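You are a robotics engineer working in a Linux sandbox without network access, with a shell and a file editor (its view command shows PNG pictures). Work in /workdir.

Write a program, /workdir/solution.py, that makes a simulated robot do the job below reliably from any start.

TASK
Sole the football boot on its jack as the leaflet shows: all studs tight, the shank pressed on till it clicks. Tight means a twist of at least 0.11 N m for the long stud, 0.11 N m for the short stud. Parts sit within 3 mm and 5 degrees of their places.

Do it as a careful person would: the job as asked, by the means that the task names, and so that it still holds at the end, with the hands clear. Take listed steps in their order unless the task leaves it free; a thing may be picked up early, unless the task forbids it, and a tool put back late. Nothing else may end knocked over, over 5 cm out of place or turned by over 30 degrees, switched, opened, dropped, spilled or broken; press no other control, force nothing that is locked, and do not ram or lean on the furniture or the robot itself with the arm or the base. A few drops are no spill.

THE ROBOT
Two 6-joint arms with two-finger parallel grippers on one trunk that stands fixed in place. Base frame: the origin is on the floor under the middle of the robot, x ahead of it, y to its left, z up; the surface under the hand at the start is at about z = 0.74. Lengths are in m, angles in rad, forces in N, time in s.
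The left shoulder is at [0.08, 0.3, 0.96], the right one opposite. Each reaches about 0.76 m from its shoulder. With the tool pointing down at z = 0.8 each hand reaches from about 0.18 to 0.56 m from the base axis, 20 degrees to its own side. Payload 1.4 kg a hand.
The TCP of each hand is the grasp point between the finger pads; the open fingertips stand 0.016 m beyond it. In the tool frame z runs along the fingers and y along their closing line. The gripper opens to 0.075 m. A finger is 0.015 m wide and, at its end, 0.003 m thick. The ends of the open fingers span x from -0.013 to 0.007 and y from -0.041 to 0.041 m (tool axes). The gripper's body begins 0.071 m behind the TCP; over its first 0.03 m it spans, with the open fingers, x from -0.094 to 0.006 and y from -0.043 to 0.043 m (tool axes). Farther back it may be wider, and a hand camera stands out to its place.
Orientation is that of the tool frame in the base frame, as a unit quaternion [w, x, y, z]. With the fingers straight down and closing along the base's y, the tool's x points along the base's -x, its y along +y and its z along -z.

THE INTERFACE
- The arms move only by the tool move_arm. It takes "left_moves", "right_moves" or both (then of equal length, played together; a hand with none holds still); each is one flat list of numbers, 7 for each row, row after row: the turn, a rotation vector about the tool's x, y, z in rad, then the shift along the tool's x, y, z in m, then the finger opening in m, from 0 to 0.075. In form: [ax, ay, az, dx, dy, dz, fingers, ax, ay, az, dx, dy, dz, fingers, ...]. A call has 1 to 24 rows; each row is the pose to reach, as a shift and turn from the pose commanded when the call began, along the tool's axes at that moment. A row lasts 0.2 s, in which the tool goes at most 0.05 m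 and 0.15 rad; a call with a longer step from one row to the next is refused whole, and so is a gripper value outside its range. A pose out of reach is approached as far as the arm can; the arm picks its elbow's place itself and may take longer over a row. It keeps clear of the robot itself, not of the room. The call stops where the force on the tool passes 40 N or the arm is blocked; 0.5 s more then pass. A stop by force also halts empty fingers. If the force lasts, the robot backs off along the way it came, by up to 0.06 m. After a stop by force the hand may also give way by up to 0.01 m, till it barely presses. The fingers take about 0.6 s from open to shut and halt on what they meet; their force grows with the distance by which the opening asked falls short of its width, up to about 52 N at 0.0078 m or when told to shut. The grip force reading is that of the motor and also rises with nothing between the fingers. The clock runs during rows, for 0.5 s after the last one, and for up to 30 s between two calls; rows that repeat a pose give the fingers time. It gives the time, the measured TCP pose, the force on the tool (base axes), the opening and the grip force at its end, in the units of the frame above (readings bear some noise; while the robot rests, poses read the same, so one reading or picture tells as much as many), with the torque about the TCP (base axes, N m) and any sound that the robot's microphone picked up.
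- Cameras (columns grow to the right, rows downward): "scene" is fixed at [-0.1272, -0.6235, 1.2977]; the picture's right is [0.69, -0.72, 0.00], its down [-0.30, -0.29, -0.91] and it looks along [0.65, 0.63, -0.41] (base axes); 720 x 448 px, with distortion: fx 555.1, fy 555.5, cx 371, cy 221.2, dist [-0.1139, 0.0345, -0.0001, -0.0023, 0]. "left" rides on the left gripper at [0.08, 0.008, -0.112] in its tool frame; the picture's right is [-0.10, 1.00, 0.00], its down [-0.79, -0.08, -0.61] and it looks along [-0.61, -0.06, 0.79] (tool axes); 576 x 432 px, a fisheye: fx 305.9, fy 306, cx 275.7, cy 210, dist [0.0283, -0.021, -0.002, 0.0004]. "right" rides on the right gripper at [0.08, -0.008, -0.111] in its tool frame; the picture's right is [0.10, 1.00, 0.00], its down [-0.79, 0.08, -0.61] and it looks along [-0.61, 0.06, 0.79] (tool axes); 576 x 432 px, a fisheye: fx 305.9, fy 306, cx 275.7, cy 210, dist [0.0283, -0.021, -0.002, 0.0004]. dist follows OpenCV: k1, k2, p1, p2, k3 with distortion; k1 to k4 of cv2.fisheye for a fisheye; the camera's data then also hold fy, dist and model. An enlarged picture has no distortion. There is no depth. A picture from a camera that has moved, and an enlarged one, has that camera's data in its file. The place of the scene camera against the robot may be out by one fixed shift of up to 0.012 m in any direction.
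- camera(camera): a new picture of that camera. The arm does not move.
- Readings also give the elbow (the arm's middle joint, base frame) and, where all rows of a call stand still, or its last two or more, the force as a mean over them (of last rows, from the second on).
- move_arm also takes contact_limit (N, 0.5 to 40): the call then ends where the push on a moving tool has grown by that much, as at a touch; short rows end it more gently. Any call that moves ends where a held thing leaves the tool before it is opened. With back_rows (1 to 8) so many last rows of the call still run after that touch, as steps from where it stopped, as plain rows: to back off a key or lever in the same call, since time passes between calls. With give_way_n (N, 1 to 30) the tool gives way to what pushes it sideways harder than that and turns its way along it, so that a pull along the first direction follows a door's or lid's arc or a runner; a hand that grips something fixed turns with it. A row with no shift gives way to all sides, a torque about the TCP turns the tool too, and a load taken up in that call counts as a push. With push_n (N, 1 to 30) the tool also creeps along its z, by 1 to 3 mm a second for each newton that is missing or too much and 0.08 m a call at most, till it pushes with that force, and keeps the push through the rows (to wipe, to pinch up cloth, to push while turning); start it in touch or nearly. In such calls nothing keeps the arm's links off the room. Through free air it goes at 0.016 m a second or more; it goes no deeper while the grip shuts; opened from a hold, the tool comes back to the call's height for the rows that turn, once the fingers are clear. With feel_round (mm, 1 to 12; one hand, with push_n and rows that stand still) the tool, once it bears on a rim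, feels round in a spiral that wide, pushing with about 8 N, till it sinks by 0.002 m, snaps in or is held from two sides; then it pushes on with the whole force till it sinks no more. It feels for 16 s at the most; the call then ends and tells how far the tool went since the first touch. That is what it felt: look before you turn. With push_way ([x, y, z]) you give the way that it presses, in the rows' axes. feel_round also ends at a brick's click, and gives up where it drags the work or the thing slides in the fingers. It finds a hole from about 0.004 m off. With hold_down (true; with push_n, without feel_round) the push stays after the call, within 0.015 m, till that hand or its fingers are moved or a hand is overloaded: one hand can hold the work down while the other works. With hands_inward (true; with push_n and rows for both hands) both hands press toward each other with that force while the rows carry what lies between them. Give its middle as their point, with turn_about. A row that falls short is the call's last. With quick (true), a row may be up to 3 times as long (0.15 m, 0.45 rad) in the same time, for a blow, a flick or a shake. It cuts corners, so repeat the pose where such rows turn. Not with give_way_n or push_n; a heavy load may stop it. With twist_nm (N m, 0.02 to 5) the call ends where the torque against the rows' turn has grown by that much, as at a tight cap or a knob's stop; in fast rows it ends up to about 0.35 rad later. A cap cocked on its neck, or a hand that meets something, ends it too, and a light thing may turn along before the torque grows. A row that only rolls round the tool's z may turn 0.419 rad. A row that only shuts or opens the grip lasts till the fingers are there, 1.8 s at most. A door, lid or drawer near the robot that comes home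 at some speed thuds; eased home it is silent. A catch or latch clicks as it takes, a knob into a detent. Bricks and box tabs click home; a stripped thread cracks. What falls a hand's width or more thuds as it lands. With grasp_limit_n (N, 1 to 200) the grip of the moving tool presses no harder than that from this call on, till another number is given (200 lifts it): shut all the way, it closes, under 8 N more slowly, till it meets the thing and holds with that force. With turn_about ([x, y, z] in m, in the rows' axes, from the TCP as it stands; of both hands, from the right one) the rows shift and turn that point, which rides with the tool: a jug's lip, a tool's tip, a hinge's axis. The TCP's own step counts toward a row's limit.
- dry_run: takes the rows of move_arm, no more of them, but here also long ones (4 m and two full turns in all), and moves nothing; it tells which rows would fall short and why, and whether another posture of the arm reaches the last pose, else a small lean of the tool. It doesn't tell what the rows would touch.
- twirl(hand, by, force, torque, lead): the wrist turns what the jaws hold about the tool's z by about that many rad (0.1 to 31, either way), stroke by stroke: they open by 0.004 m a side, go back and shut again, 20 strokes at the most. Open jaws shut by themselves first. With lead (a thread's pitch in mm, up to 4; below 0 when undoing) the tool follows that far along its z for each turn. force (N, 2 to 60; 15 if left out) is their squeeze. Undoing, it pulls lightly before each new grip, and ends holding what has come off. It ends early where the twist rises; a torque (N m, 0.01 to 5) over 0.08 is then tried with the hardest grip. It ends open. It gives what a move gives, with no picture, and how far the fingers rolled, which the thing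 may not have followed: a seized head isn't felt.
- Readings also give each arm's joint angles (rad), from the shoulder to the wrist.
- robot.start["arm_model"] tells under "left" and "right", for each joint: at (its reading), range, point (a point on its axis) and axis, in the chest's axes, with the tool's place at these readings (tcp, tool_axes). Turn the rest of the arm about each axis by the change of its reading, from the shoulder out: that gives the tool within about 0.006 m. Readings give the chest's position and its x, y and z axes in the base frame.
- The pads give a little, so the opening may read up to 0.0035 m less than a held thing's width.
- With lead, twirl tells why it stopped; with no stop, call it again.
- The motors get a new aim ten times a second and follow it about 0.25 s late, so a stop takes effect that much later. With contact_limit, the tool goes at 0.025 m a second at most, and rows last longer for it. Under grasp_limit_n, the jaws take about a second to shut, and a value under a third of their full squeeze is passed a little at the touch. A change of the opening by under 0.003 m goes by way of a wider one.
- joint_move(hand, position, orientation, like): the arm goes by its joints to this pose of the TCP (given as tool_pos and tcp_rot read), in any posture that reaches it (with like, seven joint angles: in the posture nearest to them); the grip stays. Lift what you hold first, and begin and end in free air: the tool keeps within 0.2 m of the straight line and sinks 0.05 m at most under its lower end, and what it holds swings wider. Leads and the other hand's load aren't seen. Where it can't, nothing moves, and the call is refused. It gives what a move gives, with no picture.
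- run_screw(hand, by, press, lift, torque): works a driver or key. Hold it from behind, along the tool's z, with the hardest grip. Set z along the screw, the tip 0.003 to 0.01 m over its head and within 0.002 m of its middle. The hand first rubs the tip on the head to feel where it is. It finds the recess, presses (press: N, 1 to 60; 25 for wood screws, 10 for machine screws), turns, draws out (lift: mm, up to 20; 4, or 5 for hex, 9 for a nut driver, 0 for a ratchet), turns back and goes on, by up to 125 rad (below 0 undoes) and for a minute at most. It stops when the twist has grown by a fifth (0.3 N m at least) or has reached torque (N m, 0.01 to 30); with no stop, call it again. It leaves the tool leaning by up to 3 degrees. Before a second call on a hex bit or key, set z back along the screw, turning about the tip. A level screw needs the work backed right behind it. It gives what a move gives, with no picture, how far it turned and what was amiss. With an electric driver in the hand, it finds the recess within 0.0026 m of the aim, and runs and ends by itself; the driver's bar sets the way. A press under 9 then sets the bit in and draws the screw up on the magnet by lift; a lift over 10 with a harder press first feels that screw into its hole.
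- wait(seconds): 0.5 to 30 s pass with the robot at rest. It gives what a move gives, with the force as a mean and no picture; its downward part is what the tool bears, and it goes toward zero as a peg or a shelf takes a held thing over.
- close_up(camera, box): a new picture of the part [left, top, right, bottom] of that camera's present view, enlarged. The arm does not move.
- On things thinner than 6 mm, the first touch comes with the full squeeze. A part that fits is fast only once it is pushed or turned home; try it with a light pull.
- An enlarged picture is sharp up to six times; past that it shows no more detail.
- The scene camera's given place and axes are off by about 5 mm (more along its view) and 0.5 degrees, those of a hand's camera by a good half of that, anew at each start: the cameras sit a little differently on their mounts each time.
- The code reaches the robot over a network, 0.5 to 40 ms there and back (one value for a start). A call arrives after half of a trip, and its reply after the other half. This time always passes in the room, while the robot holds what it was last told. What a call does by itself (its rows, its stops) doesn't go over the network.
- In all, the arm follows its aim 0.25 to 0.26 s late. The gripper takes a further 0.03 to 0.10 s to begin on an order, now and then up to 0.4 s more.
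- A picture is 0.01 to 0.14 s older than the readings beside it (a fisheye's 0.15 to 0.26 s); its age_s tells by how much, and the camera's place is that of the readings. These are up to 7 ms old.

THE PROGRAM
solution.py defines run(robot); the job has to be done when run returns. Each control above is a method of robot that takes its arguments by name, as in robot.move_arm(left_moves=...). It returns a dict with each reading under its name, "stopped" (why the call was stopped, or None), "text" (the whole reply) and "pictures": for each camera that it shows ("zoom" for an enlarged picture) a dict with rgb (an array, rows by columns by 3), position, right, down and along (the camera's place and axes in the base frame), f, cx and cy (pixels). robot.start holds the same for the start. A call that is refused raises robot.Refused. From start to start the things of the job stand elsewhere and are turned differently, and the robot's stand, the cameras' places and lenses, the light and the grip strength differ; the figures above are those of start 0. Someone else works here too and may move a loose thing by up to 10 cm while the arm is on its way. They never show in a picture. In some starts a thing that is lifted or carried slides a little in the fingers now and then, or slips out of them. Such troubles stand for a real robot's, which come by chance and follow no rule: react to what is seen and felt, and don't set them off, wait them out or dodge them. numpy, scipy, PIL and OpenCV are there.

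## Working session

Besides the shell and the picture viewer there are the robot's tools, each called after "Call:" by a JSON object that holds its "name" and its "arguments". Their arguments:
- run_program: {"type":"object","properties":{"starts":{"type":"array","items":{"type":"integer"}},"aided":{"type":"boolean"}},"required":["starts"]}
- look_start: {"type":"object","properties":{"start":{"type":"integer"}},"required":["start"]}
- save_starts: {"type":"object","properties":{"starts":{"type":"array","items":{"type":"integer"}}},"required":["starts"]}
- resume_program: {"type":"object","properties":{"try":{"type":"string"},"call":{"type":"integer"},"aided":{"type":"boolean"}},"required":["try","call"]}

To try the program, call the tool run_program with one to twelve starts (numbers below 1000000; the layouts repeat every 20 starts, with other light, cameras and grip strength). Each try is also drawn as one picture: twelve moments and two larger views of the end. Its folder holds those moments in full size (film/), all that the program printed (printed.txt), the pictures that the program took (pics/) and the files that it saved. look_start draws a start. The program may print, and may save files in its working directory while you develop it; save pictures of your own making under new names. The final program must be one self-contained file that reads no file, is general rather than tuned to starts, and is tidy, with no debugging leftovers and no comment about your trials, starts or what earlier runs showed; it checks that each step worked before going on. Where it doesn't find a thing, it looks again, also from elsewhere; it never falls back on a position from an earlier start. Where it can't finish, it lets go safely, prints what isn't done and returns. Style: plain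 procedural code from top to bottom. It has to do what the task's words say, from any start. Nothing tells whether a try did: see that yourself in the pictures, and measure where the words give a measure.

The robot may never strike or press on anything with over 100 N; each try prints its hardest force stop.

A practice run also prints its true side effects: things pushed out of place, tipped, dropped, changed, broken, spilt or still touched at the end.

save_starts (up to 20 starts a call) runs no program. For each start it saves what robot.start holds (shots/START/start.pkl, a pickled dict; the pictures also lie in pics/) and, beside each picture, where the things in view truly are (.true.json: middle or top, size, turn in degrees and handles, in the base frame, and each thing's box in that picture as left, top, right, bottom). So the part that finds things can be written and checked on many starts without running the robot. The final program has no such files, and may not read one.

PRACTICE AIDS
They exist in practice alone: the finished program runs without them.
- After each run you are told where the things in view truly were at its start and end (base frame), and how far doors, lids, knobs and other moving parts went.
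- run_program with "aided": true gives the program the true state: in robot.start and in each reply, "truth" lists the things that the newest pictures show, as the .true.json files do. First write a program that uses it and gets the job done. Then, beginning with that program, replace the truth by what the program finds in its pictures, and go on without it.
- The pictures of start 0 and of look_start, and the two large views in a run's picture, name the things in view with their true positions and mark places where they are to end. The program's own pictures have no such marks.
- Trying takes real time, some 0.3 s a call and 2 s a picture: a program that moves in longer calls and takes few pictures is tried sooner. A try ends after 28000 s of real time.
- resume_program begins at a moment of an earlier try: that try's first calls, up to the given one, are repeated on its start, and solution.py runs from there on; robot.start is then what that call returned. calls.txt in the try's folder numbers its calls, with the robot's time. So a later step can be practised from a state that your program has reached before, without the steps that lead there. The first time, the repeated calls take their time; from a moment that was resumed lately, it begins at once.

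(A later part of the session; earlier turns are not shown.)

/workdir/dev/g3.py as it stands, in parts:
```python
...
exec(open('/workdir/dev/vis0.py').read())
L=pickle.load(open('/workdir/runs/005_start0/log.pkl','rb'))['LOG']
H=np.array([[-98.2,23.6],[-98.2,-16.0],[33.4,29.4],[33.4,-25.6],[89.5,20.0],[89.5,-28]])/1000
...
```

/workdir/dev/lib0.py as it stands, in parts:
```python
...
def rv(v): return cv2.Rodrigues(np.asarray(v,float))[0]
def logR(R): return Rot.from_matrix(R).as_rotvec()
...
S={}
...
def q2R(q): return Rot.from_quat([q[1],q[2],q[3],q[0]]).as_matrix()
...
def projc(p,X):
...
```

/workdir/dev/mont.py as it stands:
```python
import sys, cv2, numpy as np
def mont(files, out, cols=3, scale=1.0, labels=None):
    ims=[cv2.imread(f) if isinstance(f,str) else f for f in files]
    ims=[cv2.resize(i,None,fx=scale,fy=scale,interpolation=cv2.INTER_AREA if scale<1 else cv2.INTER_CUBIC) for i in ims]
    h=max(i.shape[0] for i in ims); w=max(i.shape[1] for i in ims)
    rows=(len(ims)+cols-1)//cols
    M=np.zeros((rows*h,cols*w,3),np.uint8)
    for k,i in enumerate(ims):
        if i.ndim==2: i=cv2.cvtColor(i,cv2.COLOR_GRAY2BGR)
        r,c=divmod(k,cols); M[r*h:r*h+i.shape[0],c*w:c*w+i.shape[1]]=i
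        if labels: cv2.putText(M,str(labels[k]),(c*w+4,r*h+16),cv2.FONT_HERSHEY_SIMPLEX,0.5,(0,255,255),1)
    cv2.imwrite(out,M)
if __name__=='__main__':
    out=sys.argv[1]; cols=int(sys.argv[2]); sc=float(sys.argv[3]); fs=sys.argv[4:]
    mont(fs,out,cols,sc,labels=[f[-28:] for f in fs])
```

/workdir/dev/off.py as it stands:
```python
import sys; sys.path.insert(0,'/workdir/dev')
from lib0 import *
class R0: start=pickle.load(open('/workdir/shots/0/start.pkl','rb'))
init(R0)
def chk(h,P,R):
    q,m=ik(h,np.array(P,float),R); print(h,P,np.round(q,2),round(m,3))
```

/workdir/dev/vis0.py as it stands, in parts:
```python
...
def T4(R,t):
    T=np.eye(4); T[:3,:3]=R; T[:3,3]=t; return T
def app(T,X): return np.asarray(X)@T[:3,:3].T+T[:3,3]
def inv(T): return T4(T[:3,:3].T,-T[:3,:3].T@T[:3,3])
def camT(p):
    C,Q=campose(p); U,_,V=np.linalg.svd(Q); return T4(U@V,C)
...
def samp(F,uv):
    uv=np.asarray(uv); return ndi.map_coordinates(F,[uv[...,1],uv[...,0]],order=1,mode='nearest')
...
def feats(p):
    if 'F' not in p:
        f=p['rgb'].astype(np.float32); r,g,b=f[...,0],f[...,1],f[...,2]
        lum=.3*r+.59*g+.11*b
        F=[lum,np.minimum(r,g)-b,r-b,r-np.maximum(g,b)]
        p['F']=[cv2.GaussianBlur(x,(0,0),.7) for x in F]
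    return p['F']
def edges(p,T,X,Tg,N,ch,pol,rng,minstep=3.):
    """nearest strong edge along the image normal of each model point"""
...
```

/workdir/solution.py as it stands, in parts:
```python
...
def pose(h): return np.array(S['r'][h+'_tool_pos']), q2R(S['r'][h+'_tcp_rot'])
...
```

View /workdir/dev/m1.png

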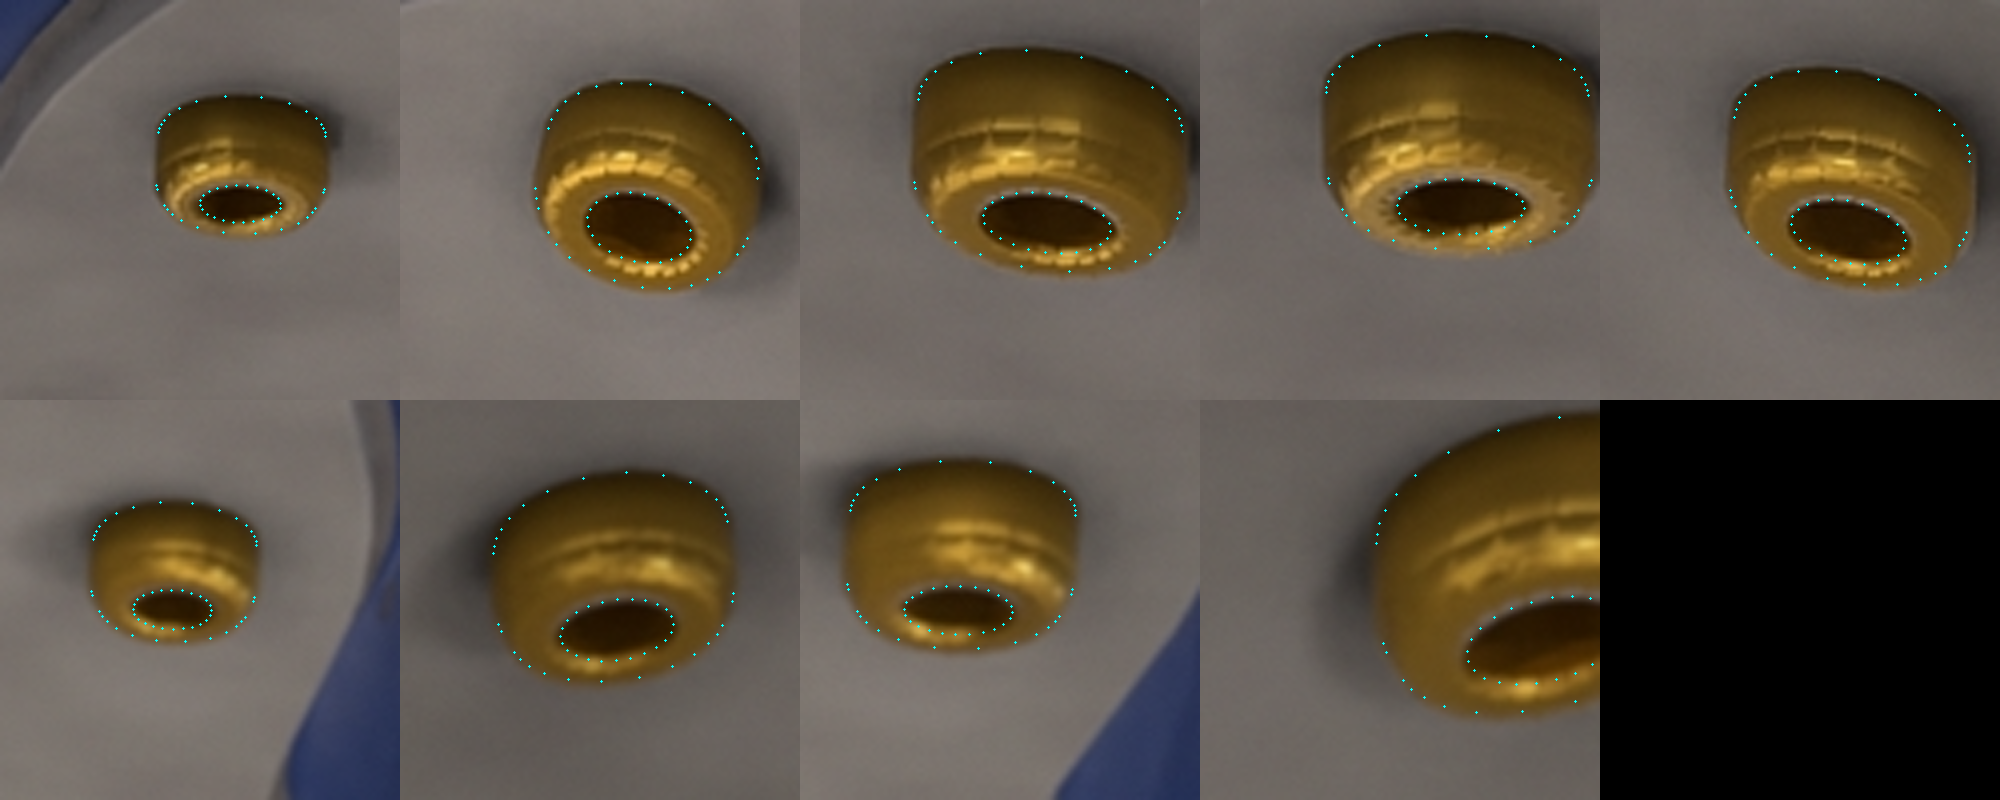

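```bash
cd /workdir; cat > dev/f1.py <<'E'
from off import *
exec(open('/workdir/dev/vis0.py').read())
from mont import mont
ims=[]
for s in [0,1,4,8]:
  st=pickle.load(open(f'/workdir/shots/{s}/start.pkl','rb'))
  for h in ['left','right']:
    p=st['pictures'][h]; Tt=T4(q2R(st[h+'_tcp_rot']),st[h+'_tool_pos']); T=inv(camT(p))@Tt
    print(s,h,np.round(inv(T)[:3,3]*1000,1),np.round(np.degrees(logR(inv(T)[:3,:3])),2))
    im=cv2.resize(p['rgb'][140:260,160:400,::-1],None,fx=4,fy=4,interpolation=cv2.INTER_CUBIC)
    for sg in (-1,1):
        X=np.array([[.007,.0375,.016],[.007,.0405,.016],[-.003,.0375,.016],[0,.0375,0],[.007,.0375,0],[.007,.0375,-.02]])*[1,sg,1]
        for q in projc(p,app(T,X)): cv2.circle(im,tuple(((q-[160,140]+.5)*4-.5).round().astype(int)),2,(0,0,255),-1)
    ims.append(im)
mont(ims,'/workdir/dev/m1.png',2,0.9)
E
cd dev; python3 f1.py
```

```text
0 left [  79.8    7.7 -111.3] [-28.4  -31.29  91.71]
0 right [  78.8   -8.3 -111.7] [-30.65 -27.7   80.98]
1 left [  79.9    7.8 -111.5] [-28.45 -31.3   91.8 ]
1 right [  78.6   -7.5 -111.9] [-30.48 -27.6   81.18]
4 left [  79.9    8.2 -111. ] [-28.47 -31.47  91.77]
4 right [  79.3   -6.8 -111.4] [-30.55 -27.74  81.06]
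8 left [  80.1    7.6 -110.9] [-28.32 -31.34  91.66]
8 right [  78.8   -8.1 -111.6] [-30.57 -27.61  81.07]
```

View /workdir/dev/m1.png

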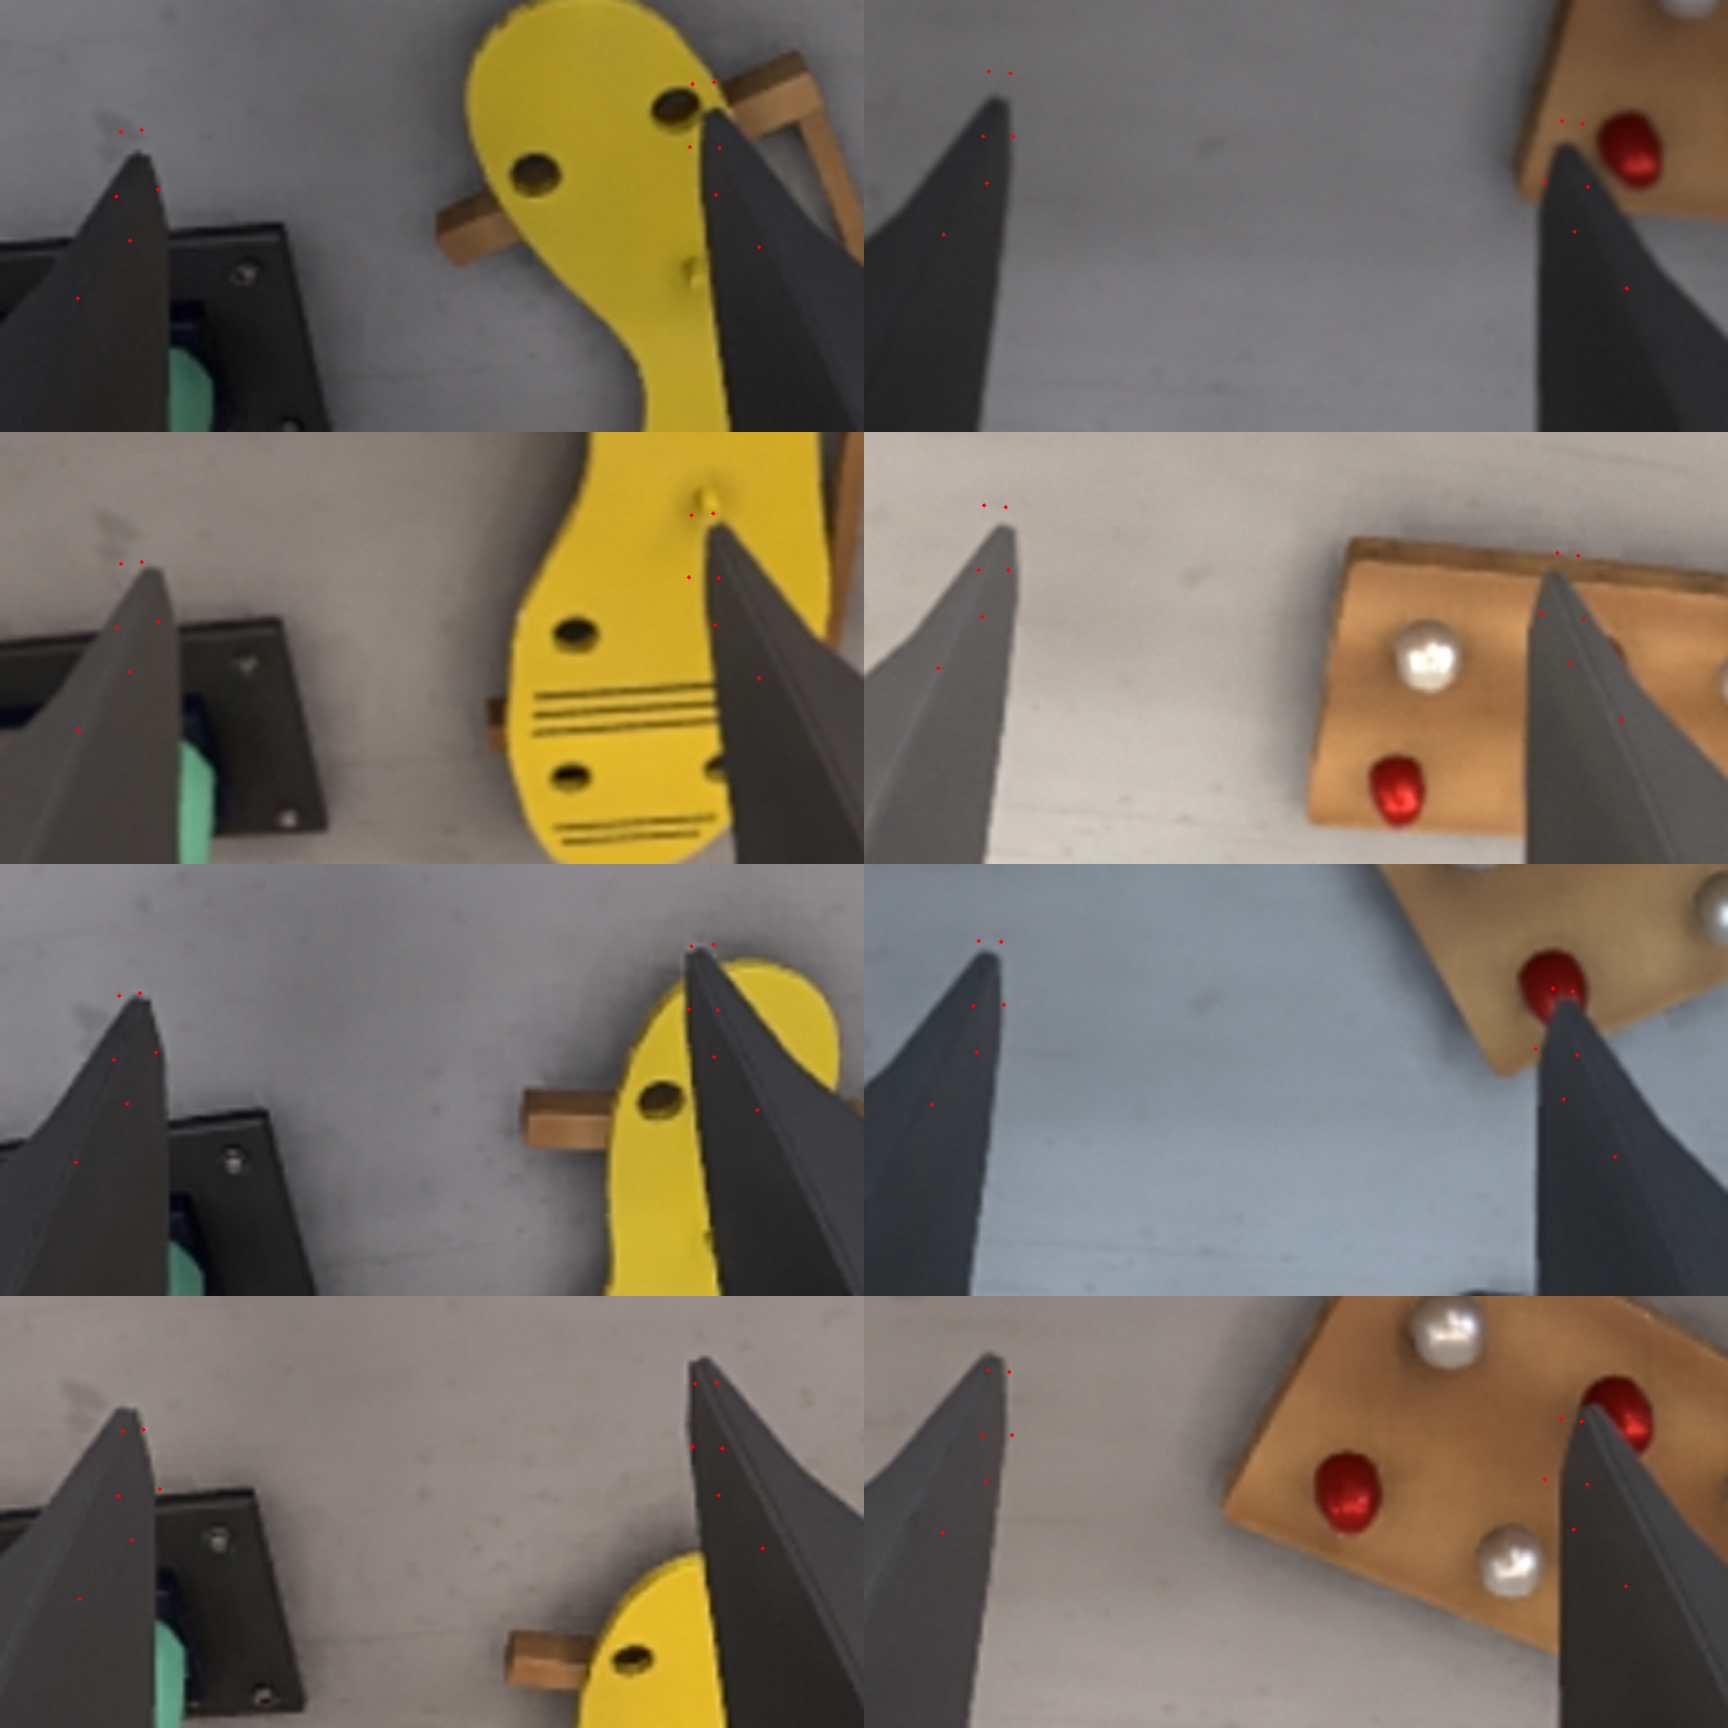

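```bash
cd /workdir; cat > dev/f2.py <<'E'
from off import *
exec(open('/workdir/dev/vis0.py').read())
from mont import mont
L=pickle.load(open('/workdir/runs/005_start0/log.pkl','rb'))['LOG']
for h in ['left','right']:
    A=[inv(T4(q2R(l['read'][h+'_tcp_rot']),l['read'][h+'_tool_pos']))@camT(l['pic']) for l in L if l['cam']==h and l['box'] is None]
    print(h,np.mean([a[:3,3] for a in A],0),np.mean([logR(a[:3,:3]) for a in A],0),np.std([logR(a[:3,:3]) for a in A],0))
    S[h]=T4(rv(np.mean([logR(a[:3,:3]) for a in A],0)),[.08,.008 if h=='left' else -.008,-.112])
def line(a,b,n,N):
    a,b=np.array(a),np.array(b); return a+(b-a)*np.linspace(0,1,n)[:,None],np.tile(b-a,(n,1)),np.tile(N,(n,1))
def model(z,w=.075):
    out=[]
    for sg in (-1,1):
        for X,Tg,N in [line([.006,z[0],.0135],[.006,z[1],-.002],10,[0,1.,0]),line([z[2],.0008,.0155],[z[2],.002,.0155],5,[1.,0,0]),line([.004,z[3],.016],[-.002,z[3],.016],5,[0,-1.,0]),line([-.005,z[4],.012],[-.022,z[5],-.010],10,[0,-1.,0])]:
            m=np.array([1,sg,1]); out.append(((X+[0,w/2,0])*m,Tg*m,N*m))
    X,Tg,N=[np.concatenate(a) for a in zip(*out)]
    return X,Tg/np.linalg.norm(Tg,axis=1)[:,None],N,np.zeros(len(X),int),np.ones(len(X))
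z=np.array([.003,.005,.006,0,0,0])
P=[]
for s in range(20):
  st=pickle.load(open(f'/workdir/shots/{s}/start.pkl','rb'))
  for h in ['left','right']:
    p=st['pictures'][h]; T=inv(S[h]); X,Tg,N,_,_=model(z); F=np.log(feats(p)[0]+10)
    a=projc(p,app(T,X)); t=projc(p,app(T,X+1e-4*Tg))-a; n=np.c_[t[:,1],-t[:,0]]; n/=np.linalg.norm(n,axis=1)[:,None]; n*=np.sign((n*(projc(p,app(T,X+1e-4*N))-a)).sum(1))[:,None]
    g=np.stack(np.meshgrid(np.arange(-18,19),np.arange(-18,19)),-1).reshape(-1,1,2)
    sc=np.clip(samp(F,a+g+1.5*n)-samp(F,a+g-1.5*n),-.25,.25).sum(1); b=g[sc.argmax(),0]
    P.append([p,h,T[:3,:3].T@np.r_[b*.15/306,0],s])
for rng in [5,4,3,2,2]:
    obs=[]
    for p,h,t,s in P:
        T=inv(S[h])@T4(np.eye(3),t); ok,u,n,g=edges(p,T,*model(z),rng); obs.append((ok,u[ok],n[ok]))
    def res(x):
        X=model(x[:6])[0]; r=[]
        for i,((p,h,t,s),(k,u,n)) in enumerate(zip(P,obs)): r.append(((projc(p,app(inv(S[h]),X[k]+x[6+3*i:9+3*i]))-u)*n).sum(1))
        r.append(x[6:]/.02); r.append([(x[3])*2000])
        return np.concatenate(r)
    o=least_squares(res,np.r_[z,np.concatenate([q[2] for q in P])],loss='soft_l1',f_scale=.4,x_scale=1e-3,max_nfev=12)
    z=o.x[:6]
    for i,q in enumerate(P): q[2]=o.x[6+3*i:9+3*i]
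    print(np.round(z*1000,2),np.median(np.abs(o.fun)))
t=np.array([q[2] for q in P])*1000; print(t.round(1).reshape(20,6)); print(t.mean(0),t.std(0))
ims=[]
for p,h,t,s in P[:6]:
    im=cv2.resize(p['rgb'][145:235,170:390,::-1],None,fx=4,fy=4,interpolation=cv2.INTER_CUBIC)
    for q in projc(p,app(inv(S[h]),model(z)[0]+t)): cv2.circle(im,tuple(((q-[170,145]+.5)*4-.5).round().astype(int)),1,(0,0,255),-1)
    ims.append(im)
mont(ims,'/workdir/dev/m1.png',2,1)
E
cd dev; time python3 f2.py
```

```text
left [ 0.07998271  0.00781895 -0.11118879] [-0.49661886 -0.54743433  1.60070785] [0.00067406 0.00111476 0.00065714]
right [ 0.07962669 -0.00860815 -0.11123979] [-0.53338302 -0.48328678  1.41487131] [0.00106237 0.00059219 0.00078366]
[ 2.9   5.63  5.35  0.34 -0.53 -0.63] 0.1665136141625794
[ 2.1   4.86  5.25 -0.27 -1.15 -1.25] 0.16892772814920856
[ 2.12  4.88  5.35 -0.26 -1.14 -1.22] 0.15870126682879937
[ 2.12  4.88  5.35 -0.25 -1.14 -1.22] 0.1575575472016923
[ 2.12  4.88  5.35 -0.25 -1.14 -1.22] 0.15856362598346346
[[-0.   1.3 -4.   0.5 -0.2 -1.8]
 [ 0.6  2.5 -0.8 -1.8 -0.3  3.2]
 [ 1.8 -2.7 -1.8  3.1  0.8 -2.4]
 [ 5.5 -1.  -7.8  3.  -0.8 -4.7]
 [ 0.4  0.3  1.2  2.6 -1.  -3.4]
 [ 0.1  3.2 -0.9  4.5 -1.3 -1.1]
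 [ 2.  -1.2 -6.7  6.9 -1.  -5. ]
 [ 3.   0.6  0.7  6.6 -0.9 -1.6]
 [ 5.2  0.1 -1.   4.4 -1.4  1.7]
 [ 2.5  0.9 -1.4  1.2 -1.6 -0.1]
 [ 0.7 -3.8 -0.2  1.3  0.2 -2.8]
 [-1.1  1.1 -1.1 -0.6 -0.1  2.2]
 [ 1.1  0.4 -4.6  2.8  0.8 -1.5]
 [-0.4  2.2 -1.7  1.5 -0.  -6.3]
 [ 1.5 -3.  -3.7  0.9  0.1  0.4]
 [-2.4  1.8 -2.  -2.5  0.4  3. ]
 [-0.7 -0.  -3.8  0.6 -3.6 -1.7]
 [ 0.4 -0.2 -1.2  2.4 -1.5 -3.1]
 [ 0.1  1.3 -0.4  0.6 -2.2 -0.6]
 [ 3.7 -0.4 -4.3  7.  -1.  -4.3]]
[ 1.72476627 -0.29520108 -1.88018412] [2.35842319 1.52524153 2.48332471]
real	0m15.073s
user	0m17.773s
sys	0m0.578s
```

View /workdir/dev/m1.png

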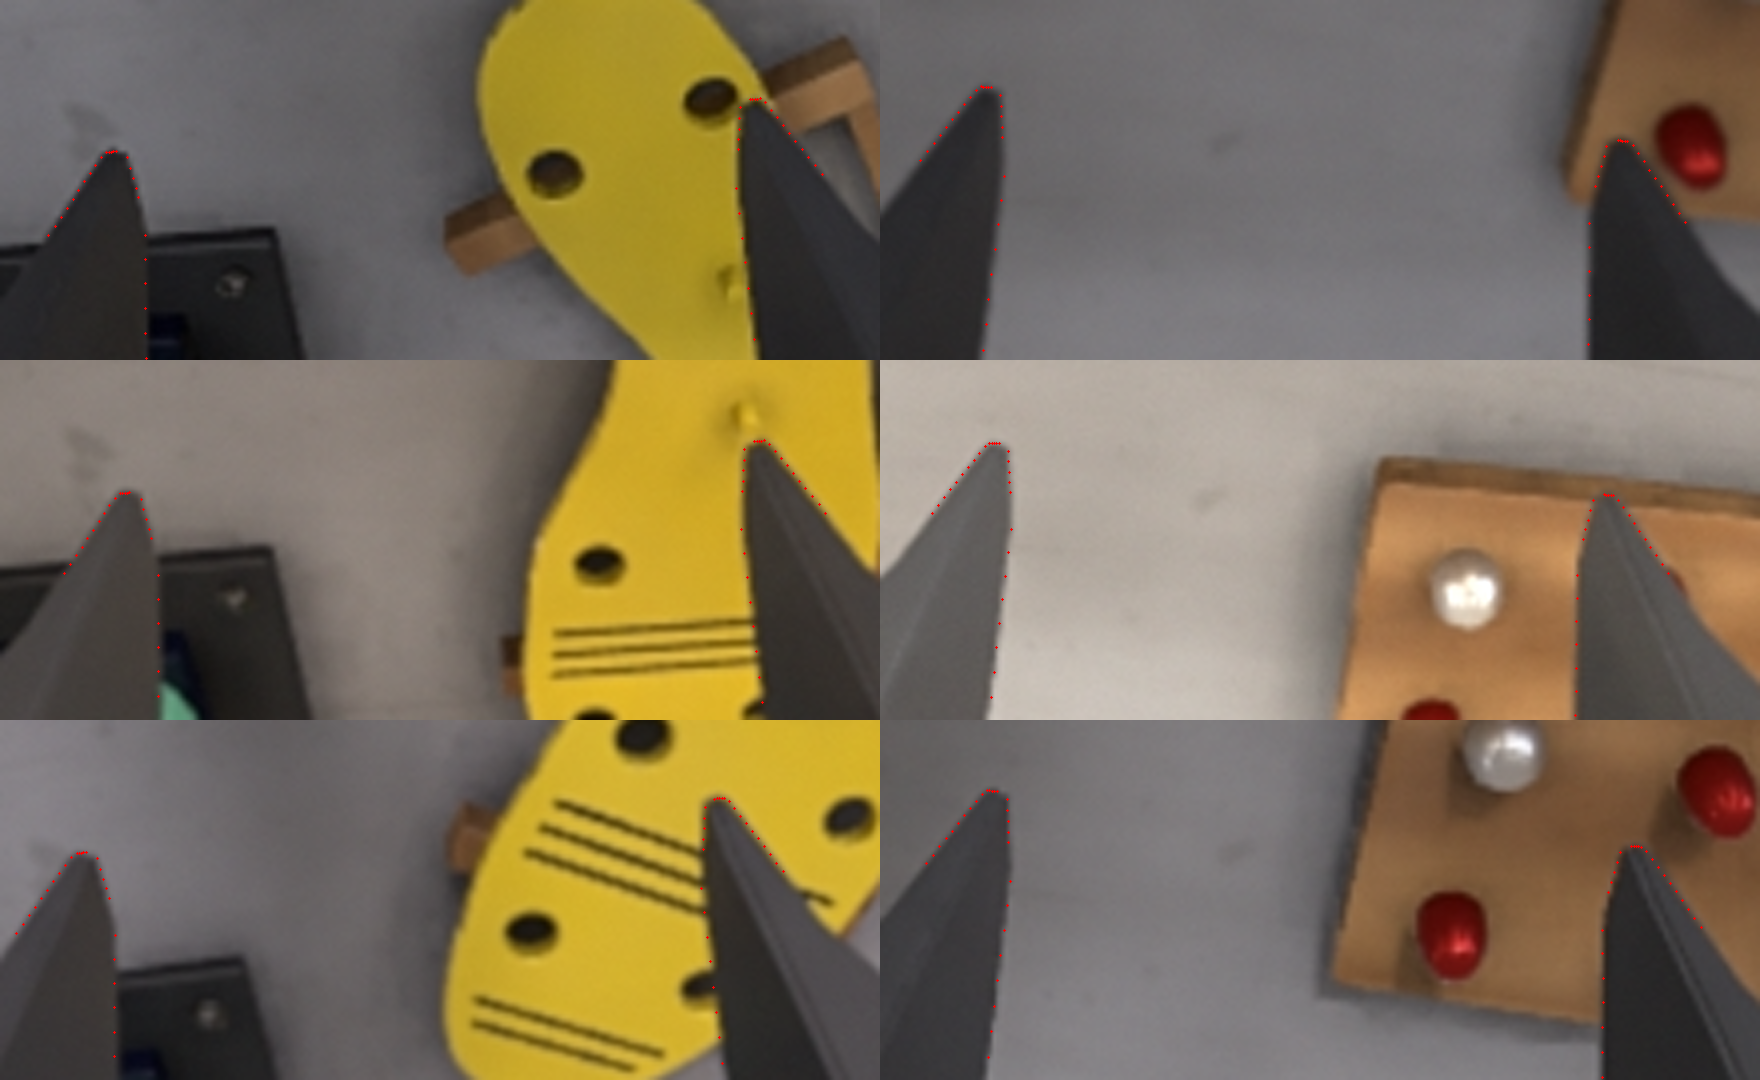

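```bash
mkdir -p /workdir/src; cd /workdir; cat > src/a_core.py <<'E'
import numpy as np
import cv2
from scipy import ndimage as ndi
from scipy.spatial.transform import Rotation

HANDS = ("left", "right")
JOINTS = [0, 1, 3, 4, 5, 6]          # the third entry of the readings is no joint
S = {}                               # robot, newest readings, commands, calibration


class Failed(Exception):
    """A step that could not be done."""


# ---------------------------------------------------------------- poses

def rot(v):
    return cv2.Rodrigues(np.asarray(v, float))[0]


def rotvec(R):
    return Rotation.from_matrix(R).as_rotvec()


def frame(R=np.eye(3), t=(0, 0, 0)):
    T = np.eye(4)
    T[:3, :3], T[:3, 3] = R, t
    return T


def shift(x=0.0, y=0.0, z=0.0):
    return frame(t=(x, y, z))


def spin(degrees):
    return frame(rot([0, 0, np.radians(degrees)]))


def inv(T):
    return frame(T[:3, :3].T, -T[:3, :3].T @ T[:3, 3])


def apply(T, X):
    return np.asarray(X, float) @ T[:3, :3].T + T[:3, 3]


def unit(v):
    return v / np.maximum(np.linalg.norm(v, axis=-1, keepdims=True), 1e-12)


def heading(T):
    return np.degrees(np.arctan2(T[1, 0], T[0, 0]))


def gap(A, B):
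    """Shift and turn that lead from pose A to pose B, in the outer axes."""
    return np.r_[B[:3, 3] - A[:3, 3], rotvec(B[:3, :3] @ A[:3, :3].T)]


def nudge(T, d):
    return frame(rot(d[3:]) @ T[:3, :3], T[:3, 3] + d[:3])


def leaning(yaw, lean):
    """Tool axes with the fingers down, leaning forward (degrees) towards the heading yaw."""
    return spin(yaw) @ frame(rot([0, -np.radians(lean), 0]) @ np.diag([-1.0, 1.0, -1.0]))


def tool_at(point, yaw, lean):
    return shift(*point) @ leaning(yaw, lean)


# ---------------------------------------------------------------- arm model

def forward(hand, q):
    """Tool pose and Jacobian at these six joint angles."""
    m = S["arm"][hand]
    R, t, axes, points = np.eye(3), np.zeros(3), [], []
    for angle, i in zip(q, JOINTS):
        a, p = np.array(m["axis"][i]), np.array(m["point"][i])
        axes.append(R @ a)
        points.append(R @ p + t)
        turn = rot(a * (angle - m["at"][i]))
        t, R = t + R @ (p - turn @ p), R @ turn
    tcp = R @ m["tcp"] + t
    C = S["chest"][:3, :3]
    J = np.c_[np.cross(axes, tcp - np.array(points)) @ C.T, np.array(axes) @ C.T].T
    return S["chest"] @ frame(R @ np.array(m["tool_axes"]).T, tcp), J


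def solve(hand, T, q=None):
    """Joint angles for a pose, and the least room left to a joint's end (below 0: out of reach)."""
    m = S["arm"][hand]
    low, high = np.array(m["range"])[JOINTS].T
    low[2] = 0.35                    # keeps the elbow bent
    if q is None:
        q = np.array(m["at"])[JOINTS]
        x, y, _ = apply(inv(S["chest"]), T[:3, 3]) - m["point"][0]
        q[0] = np.arctan2(y, x) * m["axis"][0][2]
    weight = np.array([1, 1, 1, 0.3, 0.3, 0.3])
    for _ in range(30):
        here, J = forward(hand, q)
        e, J = gap(here, T) * weight, J * weight[:, None]
        if np.linalg.norm(e) < 1e-4:
            return q, np.minimum(q - low, high - q).min()
        step = J.T @ np.linalg.solve(J @ J.T + 1e-4 * np.eye(6), e)
        q = np.clip(q + step * min(1, 0.4 / np.abs(step).max()), low, high)
    return q, -np.linalg.norm(e)


def room(hand, T):
    return solve(hand, T)[1]


# ---------------------------------------------------------------- readings and moves

def tool(hand):
    w, x, y, z = S["read"][hand + "_tcp_rot"]
    return frame(Rotation.from_quat([x, y, z, w]).as_matrix(), S["read"][hand + "_tool_pos"])


def joints(hand):
    return np.array(S["read"][hand + "_joint angles"])[JOINTS]


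def width(hand):
    return S["read"][hand + "_gripper_width"]


def begin(robot):
    start = robot.start
    S.update(robot=robot, read=start, arm=start["arm_model"], lens={}, mount={}, eye={})
    S["chest"] = frame(np.array(start["chest axes"]).T, start["chest position"])
    S["aim"] = {hand: tool(hand) for hand in HANDS}
    S["opening"] = {hand: width(hand) for hand in HANDS}
    S["lag"] = {hand: np.array([[-4, -8, -9, -8, -6, -5], [4, 8, 9, 8, 6, 5]]) * 1e-3 for hand in HANDS}
    for name, picture in start["pictures"].items():
        S["lens"][name] = {k: v for k, v in picture.items() if k != "rgb"}


def play(hand, poses, opening=None, **options):
    """Sends one row for each pose. Returns False if the robot ended the move early."""
    if opening is not None:
        S["opening"][hand] = opening
    for first in range(0, len(poses), 24):
        base, rows = inv(S["aim"][hand]), []
        for T in poses[first:first + 24]:
            D = base @ T
            rows += [*rotvec(D[:3, :3]), *D[:3, 3], S["opening"][hand]]
        S["read"] = S["robot"].move_arm(**{hand + "_moves": [float(v) for v in rows]}, **options)
        S["aim"][hand] = T
        trace(hand, options)  # DEV
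        if S["read"]["stopped"] or "out of reach" in S["read"]["text"]:
            S["aim"][hand] = tool(hand)
            return False
    return True


def line(A, B, step=0.025, turn=0.1):
    """Poses from A (left out) to B on a straight way."""
    d = gap(A, B)
    n = int(max(1, np.ceil(np.linalg.norm(d[:3]) / step), np.ceil(np.linalg.norm(d[3:]) / turn)))
    return [nudge(A, d * k / n) for k in range(1, n + 1)]


def go(hand, T, opening=None, step=0.025, rest=1, **options):
    return play(hand, line(S["aim"][hand], T, step) + [T] * rest, opening, **options)


def lag(hand):
    """How far each joint stands behind its command."""
    return np.linalg.solve(forward(hand, joints(hand))[1], gap(tool(hand), S["aim"][hand]))


def settle(hand, T, within=0.0004, tries=6):
    """Brings the tool's reading to T, adding to each joint's command what its friction holds back."""
    for _ in range(tries):
        before = tool(hand)
        e = gap(before, T)
        if np.linalg.norm(e[:3]) < within and np.linalg.norm(e[3:]) < 12 * within:
            return True
        J = forward(hand, joints(hand))[1]
        need = np.linalg.solve(J, e)
        small = np.abs(need) * np.maximum(np.linalg.norm(J[:3], axis=0), 0.1) < 0.3 * within
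        side, known, index = (need > 0).astype(int), S["lag"][hand], np.arange(6)
        behind = lag(hand)
        ahead = np.where(need > 0, np.maximum(behind, known[1]), np.minimum(behind, known[0]))
        change = np.where(small, 0, need + ahead - behind)
        go(hand, nudge(S["aim"][hand], J @ change), step=0.004)
        moved = np.linalg.solve(J, gap(before, tool(hand)))
        learn = ~small & (moved * np.sign(need) > 0.001)
        known[side[learn], index[learn]] = np.clip(lag(hand), -0.025, 0.025)[learn]
    return np.linalg.norm(gap(tool(hand), T)[:3]) < within
E
cat > src/b_cam.py <<'E'


# ---------------------------------------------------------------- cameras

def project(lens, X):
    """Pixels of points given in the camera's axes."""
    X = np.asarray(X, float)
    if lens.get("model") == "fisheye":
        r = np.maximum(np.linalg.norm(X[..., :2], axis=-1, keepdims=True), 1e-12)
        a, k = np.arctan2(r, X[..., 2:]), lens["dist"]
        x = X[..., :2] / r * a * np.polyval([k[3], k[2], k[1], k[0], 1], a * a)
    else:
        x = X[..., :2] / np.maximum(X[..., 2:], 1e-6)
        if lens.get("model") == "radial":
            k, r2 = lens["dist"], np.minimum((x * x).sum(-1, keepdims=True), 4)
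            x = x * np.polyval([k[4], k[1], k[0], 1], r2)
    return x * [lens["f"], lens.get("fy", lens["f"])] + [lens["cx"], lens["cy"]]


def rays(lens, uv):
    """Unit rays in the camera's axes through these pixels."""
    x = (np.asarray(uv, float) - [lens["cx"], lens["cy"]]) / [lens["f"], lens.get("fy", lens["f"])]
    if lens.get("model") != "fisheye":
        return unit(np.concatenate([x, np.ones_like(x[..., :1])], -1))
    r, k = np.linalg.norm(x, axis=-1, keepdims=True), lens["dist"]
    a = r
    for _ in range(8):
        a = r / np.polyval([k[3], k[2], k[1], k[0], 1], a * a)
    return np.concatenate([unit(x) * np.sin(a), np.cos(a)], -1)


def stated_pose(picture):
    U, _, V = np.linalg.svd(np.array([picture["right"], picture["down"], picture["along"]]).T)
    return frame(U @ V, picture["position"])


LIGHT, YELLOW, WARM, RED = range(4)


def develop(picture, camera):
    """Adds the camera's pose and the colour layers that edges are sought in."""
    r, g, b = cv2.split(picture["rgb"].astype(np.float32))
    layers = [0.3 * r + 0.59 * g + 0.11 * b, np.minimum(r, g) - b, r - b, r - np.maximum(g, b)]
    picture = dict(picture, camera=camera, T=stated_pose(picture),
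                   layers=[cv2.GaussianBlur(a, (0, 0), 0.7) for a in layers])
    if camera in S["eye"]:
        picture["tool"] = picture["T"] @ inv(S["mount"][camera])
        picture["T"] = picture["tool"] @ S["eye"][camera]
        picture["width"] = width(camera)
    return picture


def look(camera):
    picture = develop(S["robot"].camera(camera=camera)["pictures"][camera], camera)
    keep(picture)  # DEV
    return picture


def zoom(hand, point, radius):
    """Enlarged picture of the hand's camera round a point."""
    lens = S["lens"][hand]
    X = apply(inv(tool(hand) @ S["eye"][hand]), point)
    half = np.clip(lens["f"] * radius / np.linalg.norm(X), 40, 150)
    u, v = np.clip(project(lens, X), half, np.array(lens["size"]) - half)
    box = [int(round(a)) for a in (u - half, v - half, u + half, v + half)]
    picture = develop(S["robot"].close_up(camera=hand, box=box)["pictures"]["zoom"], hand)
    keep(picture)  # DEV
    return picture


def pixels(picture, X):
    return project(picture, apply(inv(picture["T"]), X))


def sample(layer, uv):
    return ndi.map_coordinates(layer, [uv[..., 1], uv[..., 0]], order=1, mode="nearest")


def on_level(picture, uv, z):
    """Points at height z that are seen at these pixels."""
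    d, eye = rays(picture, uv) @ picture["T"][:3, :3].T, picture["T"][:3, 3]
    return eye + d * ((z - eye[2]) / np.minimum(d[..., 2:], -1e-3))


# ---------------------------------------------------------------- fitting outlines to pictures
# An outline is an array with one row for each edge point: place (3), tangent (3), outward
# direction (3), colour layer, and the sign of that layer's change in the outward direction.

def outline(X, tangent, outward, layer, sign):
    n = len(X)
    return np.c_[X, unit(np.broadcast_to(tangent, (n, 3))), np.broadcast_to(outward, (n, 3)),
                 np.full(n, layer), np.full(n, sign)]


def segment(a, b, n, outward, layer, sign):
    a, b = np.array(a, float), np.array(b, float)
    return outline(np.linspace(a, b, n), b - a, np.array(outward, float), layer, sign)


def circle(centre, radius, layer, sign, n=20):
    a = np.arange(n) * 2 * np.pi / n
    u = np.c_[np.cos(a), np.sin(a), 0 * a]
    return outline(centre + radius * u, np.cross([0, 0, 1], u), u, layer, sign)


def silhouette(centre, profile, eye, layer, sign, n=24):
    """Outline of an upright, convex turned body; the profile lists (radius, height)."""
    profile = np.asarray(profile)
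    view = unit(centre + np.array([0, 0, profile[:, 1].mean()]) - eye)
    across = unit(np.cross(view, [0, 0, 1]))
    a = (np.arange(n)[:, None] + 0.5) * 2 * np.pi / n
    out = np.cos(a) * across + np.sin(a) * np.cross(view, across)
    k = (np.linalg.norm(out[:, :2], axis=1)[:, None] * profile[:, 0] + out[:, 2:] * profile[:, 1]).argmax(1)
    X = centre + np.c_[unit(out[:, :2]) * profile[k, :1], profile[k, 1]]
    return outline(X, np.cross(view, out), out, layer, sign)


def moved(T, O):
    return np.c_[apply(T, O[:, :3]), O[:, 3:6] @ T[:3, :3].T, O[:, 6:9] @ T[:3, :3].T, O[:, 9:]]


def drawn(picture, O):
    """Pixels and outward pixel normals of an outline given in the base frame."""
    at = pixels(picture, O[:, :3])
    t = unit(pixels(picture, O[:, :3] + 1e-4 * O[:, 3:6]) - at)
    n = np.c_[t[:, 1], -t[:, 0]]
    side = (n * (pixels(picture, O[:, :3] + 1e-4 * O[:, 6:9]) - at)).sum(1)
    return at, n * np.where(side < 0, -1, 1)[:, None]


def find_edges(picture, O, reach, hidden=None):
    """For each point: whether it is in view, whether an edge lies within reach pixels, that edge, its normal."""
    at, n = drawn(picture, O)
    offsets = np.arange(-reach - 1, reach + 1.01, 0.5)
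    uv = at[:, None] + n[:, None] * offsets[:, None]
    rows, columns = picture["rgb"].shape[:2]
    in_view = ((uv > 1) & (uv < [columns - 2, rows - 2])).all((1, 2))
    in_view &= apply(inv(picture["T"]), O[:, :3])[:, 2] > 0.01
    if hidden is not None:
        in_view &= sample(hidden, at) == 0
    profile = np.zeros(uv.shape[:2])
    for layer in set(O[:, 9]):
        profile[O[:, 9] == layer] = sample(picture["layers"][int(layer)], uv[O[:, 9] == layer])
    slope = (profile[:, 2:] - profile[:, :-2]) * O[:, 10:]
    peak = (slope[:, 1:-1] >= slope[:, 2:]) & (slope[:, 1:-1] > slope[:, :-2])
    score = peak * slope[:, 1:-1] * np.exp(-0.5 * (offsets[2:-2] / reach) ** 2)
    i, j = np.arange(len(O)), score.argmax(1)
    a, b, c = slope[i, j], slope[i, j + 1], slope[i, j + 2]
    d = offsets[j + 2] + 0.25 * np.clip((a - c) / np.minimum(a - 2 * b + c, -1e-6), -2, 2)
    return in_view, in_view & (score.max(1) > 2), at + n * d[:, None], n


def fit(pictures, W, model, reaches=(6, 4, 3, 2, 2), slack=(0.02, 0.02, 0.02, 0.1, 0.1, 0.1), hide=None):
    """Moves the pose W until the outline model(eye) lies on the pictures' edges.

    slack is how far W may be off, along and about its own axes. Returns the pose, the share of
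    the visible points that found their edge, and the pose's covariance in its own axes.
    """
    prior, start = np.diag(1 / np.array(slack) ** 2), W
    hidden = [hide(p, W) if hide else None for p in pictures]
    for reach in reaches:
        found, seen = [], 0
        for picture, mask in zip(pictures, hidden):
            O = model(apply(inv(W), picture["T"][:3, 3]))
            scale = np.sqrt(picture["f"] / 300)
            in_view, ok, edge, n = find_edges(picture, moved(W, O), np.ceil(reach * scale), mask)
            found.append((picture, O[ok, :3], edge[ok], n[ok], scale))
            seen += in_view.sum()
        for _ in range(4):
            rows, misses = [], []
            for picture, X, edge, n, scale in found:
                at = pixels(picture, apply(W, X))
                g = np.stack([((pixels(picture, apply(W, X + e)) - at) * n).sum(1) * 1e5
                              for e in np.eye(3) * 1e-5], 1)
                rows.append(np.c_[g, np.cross(X, g)] / scale)
                misses.append(((edge - at) * n).sum(1) / scale)
            A, miss = np.vstack(rows), np.concatenate(misses)
            weighted = A.T / (1 + (miss / (0.25 * reach)) ** 2)
            H = weighted @ A + prior
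            step = np.linalg.solve(H, weighted @ miss - prior @ gap(np.eye(4), inv(start) @ W))
            W = W @ nudge(np.eye(4), step)
    return W, (np.abs(miss) < 1).sum() / max(seen, 12), np.linalg.inv(H)


# ---------------------------------------------------------------- the fingers in their own camera

def finger_outline(opening):
    one = np.vstack([segment((0.006, 0.0027, 0.0135), (0.006, 0.00545, -0.002), 10, (0, 1, 0), LIGHT, 1),
                     segment((0.00535, 0.0014, 0.0155), (0.00535, 0.0026, 0.0155), 5, (1, 0, 0), LIGHT, 1),
                     segment((0.004, 0.0003, 0.016), (-0.002, 0.0003, 0.016), 5, (0, -1, 0), LIGHT, 1),
                     segment((-0.005, -0.00055, 0.012), (-0.022, -0.00065, -0.01), 10, (0, -1, 0), LIGHT, 1)])
    one[:, 1] += opening / 2
    return np.vstack([one, one * [1, -1, 1, 1, -1, 1, 1, -1, 1, 1, 1]])


def see_fingers(picture):
    """Shift of the open fingers against their stated place in the camera, and how well they were seen."""
    O = finger_outline(picture["width"])
    at, n = drawn(picture, moved(picture["tool"], O))
    steps = np.stack(np.meshgrid(np.arange(-20, 21), np.arange(-20, 21)), -1).reshape(-1, 1, 2)
    light = np.log(picture["layers"][LIGHT] + 10)
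    contrast = sample(light, at + steps + 1.5 * n) - sample(light, at + steps - 1.5 * n)
    step = steps[np.clip(contrast, -0.25, 0.25).sum(1).argmax(), 0]
    away = np.linalg.norm(apply(picture["tool"], [0, 0, 0.016]) - picture["T"][:3, 3])
    guess = shift(*picture["T"][:3, :2] @ step * away / picture["f"]) @ picture["tool"]
    W, share, _ = fit([picture], guess, lambda eye: O, (5, 4, 3, 2, 2), (0.01, 0.01, 0.01, 1e-5, 1e-5, 1e-5))
    return (inv(picture["tool"]) @ W)[:3, 3], share


def paint(mask, picture, X, margin):
    """Marks the convex hull of some points in a mask."""
    uv = cv2.convexHull(np.clip(pixels(picture, X), -4000, 4000).round().astype(np.int32))
    cv2.fillConvexPoly(mask, uv, 1)
    cv2.polylines(mask, [uv], True, 1, int(2 * margin * np.sqrt(picture["f"] / 300)))


FINGER = [[(0.006, 0, 0.016), (0.006, 0.003, 0.016), (-0.003, 0, 0.016), (0.006, 0.0065, -0.006),
           (0.006, -0.0005, -0.006), (-0.02, -0.0005, -0.006)],
          [(0.006, 0.0065, -0.006), (0.006, 0, -0.006), (-0.02, -0.0005, -0.006), (0.006, 0.016, -0.04),
           (0.006, 0, -0.04), (-0.046, 0, -0.04), (0.006, 0.021, -0.062), (-0.062, 0, -0.062)]]


def hand_mask(picture, W=None):
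    """Pixels that the camera's own hand covers."""
    mask = np.zeros(picture["rgb"].shape[:2], np.uint8)
    if "tool" in picture:
        for side in (-1, 1):
            for part in FINGER:
                X = (np.array(part) + [0, picture["width"] / 2, 0]) * [1, side, 1]
                paint(mask, picture, apply(picture["tool"], X), 3)
        body = [(x, y, z) for x, z in ((-0.09, -0.058), (0.0, -0.062), (0.012, -0.085), (0.0, -0.13))
                for y in np.linspace(-0.055, 0.055, 5)]
        paint(mask, picture, apply(picture["tool"], body), 3)
    return mask
E
cat > src/z_dev.py <<'E'


import pickle, time
np.set_printoptions(suppress=True, linewidth=220)
LOG=[]; T0=time.time(); NCALL=[0]
def extra(r):
    return [l for l in r['text'].split('\n') if not l.startswith(('time_s','left_','right_','chest','left joints','right joints'))]
VERB=[True]
def trace(h,options=None):
    if not VERB[0] and not extra(S['read']): return
    r=S['read']; e=gap(S['aim'][h],tool(h))
    print(h[0],'t=%.1f'%r['time_s'],'err',np.round(e[:3]*1000,1),'lag',np.round(lag(h)*1000).astype(int),'F',r[h+'_contact_force'],'T',r[h+'_ft_torque'],'w',r[h+'_gripper_width'],r[h+'_finger_force'],*extra(r))
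def keep(p):
    LOG.append(dict({k:v for k,v in p.items() if k!='layers'},name=S.get('tag',''),read={k:v for k,v in S['read'].items() if k not in('pictures','text')},aim=dict(S['aim'])))
def dump():
    pickle.dump(dict(LOG=LOG,S={k:v for k,v in S.items() if k not in ('robot','read')}),open('log.pkl','wb'))
    print('real time',round(time.time()-T0))
def fmt(T):
    return str(np.round(T[:3,3]*1000,1))+' '+str(np.round(np.degrees(rotvec(T[:3,:3])),2))
E
cat > dev/e3.py <<'E'
def calib(hand):
    S['read']=S['robot'].wait(seconds=0.5)
    p=look(hand); S['mount'][hand]=inv(tool(hand))@p['T']; S['eye'][hand]=S['mount'][hand]; S['lens'][hand]['size']=p['rgb'].shape[1::-1]
    p=develop(p,hand); t,sh=see_fingers(p); print('fingers',t*1000,sh)
    S['eye'][hand]=shift(*-t)@S['mount'][hand]
def run(robot):
    begin(robot)
    for h in HANDS: calib(h)
    go('left',tool_at((.45,.3,.96),-20,30))
    # openings
    for w in (0.05,0.03,0.018,0.075):
        go('left',S['aim']['left'],w,rest=3); S['tag']='open'; look('left')
    S['tag']='err'
    A=tool_at((.52,.10,.95),-20,38)
    go('left',A); look('left')
    for d in ([.02,0,0,0,0,0],[-.02,0,0,0,0,0],[0,.02,0,0,0,0],[0,-.02,0,0,0,0],[0,0,0,0,0,.2],[0,0,0,0,0,-.2],[0,0,.02,0,0,0],[0,0,0,.15,0,0],[0,0,0,-.15,0,0]):
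        go('left',nudge(A,np.array(d))); go('left',A); look('left')
    print('settle')
    rng=np.random.default_rng(0)
    for k in range(8):
        B=nudge(A,np.r_[rng.normal(0,.0015,3),rng.normal(0,.003,3)])
        print(settle('left',B,0.0003),np.round(gap(B,tool('left'))*1000,1))
    for P in [(.52,.16,.95),(.52,.05,.95)]:
        for y in (20,0,-20,-40,-60):
            go('left',tool_at(P,y,38)); look('left')
    print('touch')
    S['tag']='touch'
    A=tool_at((.545,.10,.93),-20,38)
    go('left',A,0.02); look('left')
    for k in range(1,14):
        go('left',shift(z=-.003*k)@A); print(tool('left')[:3,3]); look('left')
        if S['read']['left_contact_force'][2]>22: break
    go('left',A); look('left')
    dump()
E
cat > build.sh <<'E'
#!/bin/bash
cat src/[a-y]_*.py src/z_dev.py "$@" > solution.py
E
chmod +x build.sh; ./build.sh dev/e3.py
```

```text
(no output)
```

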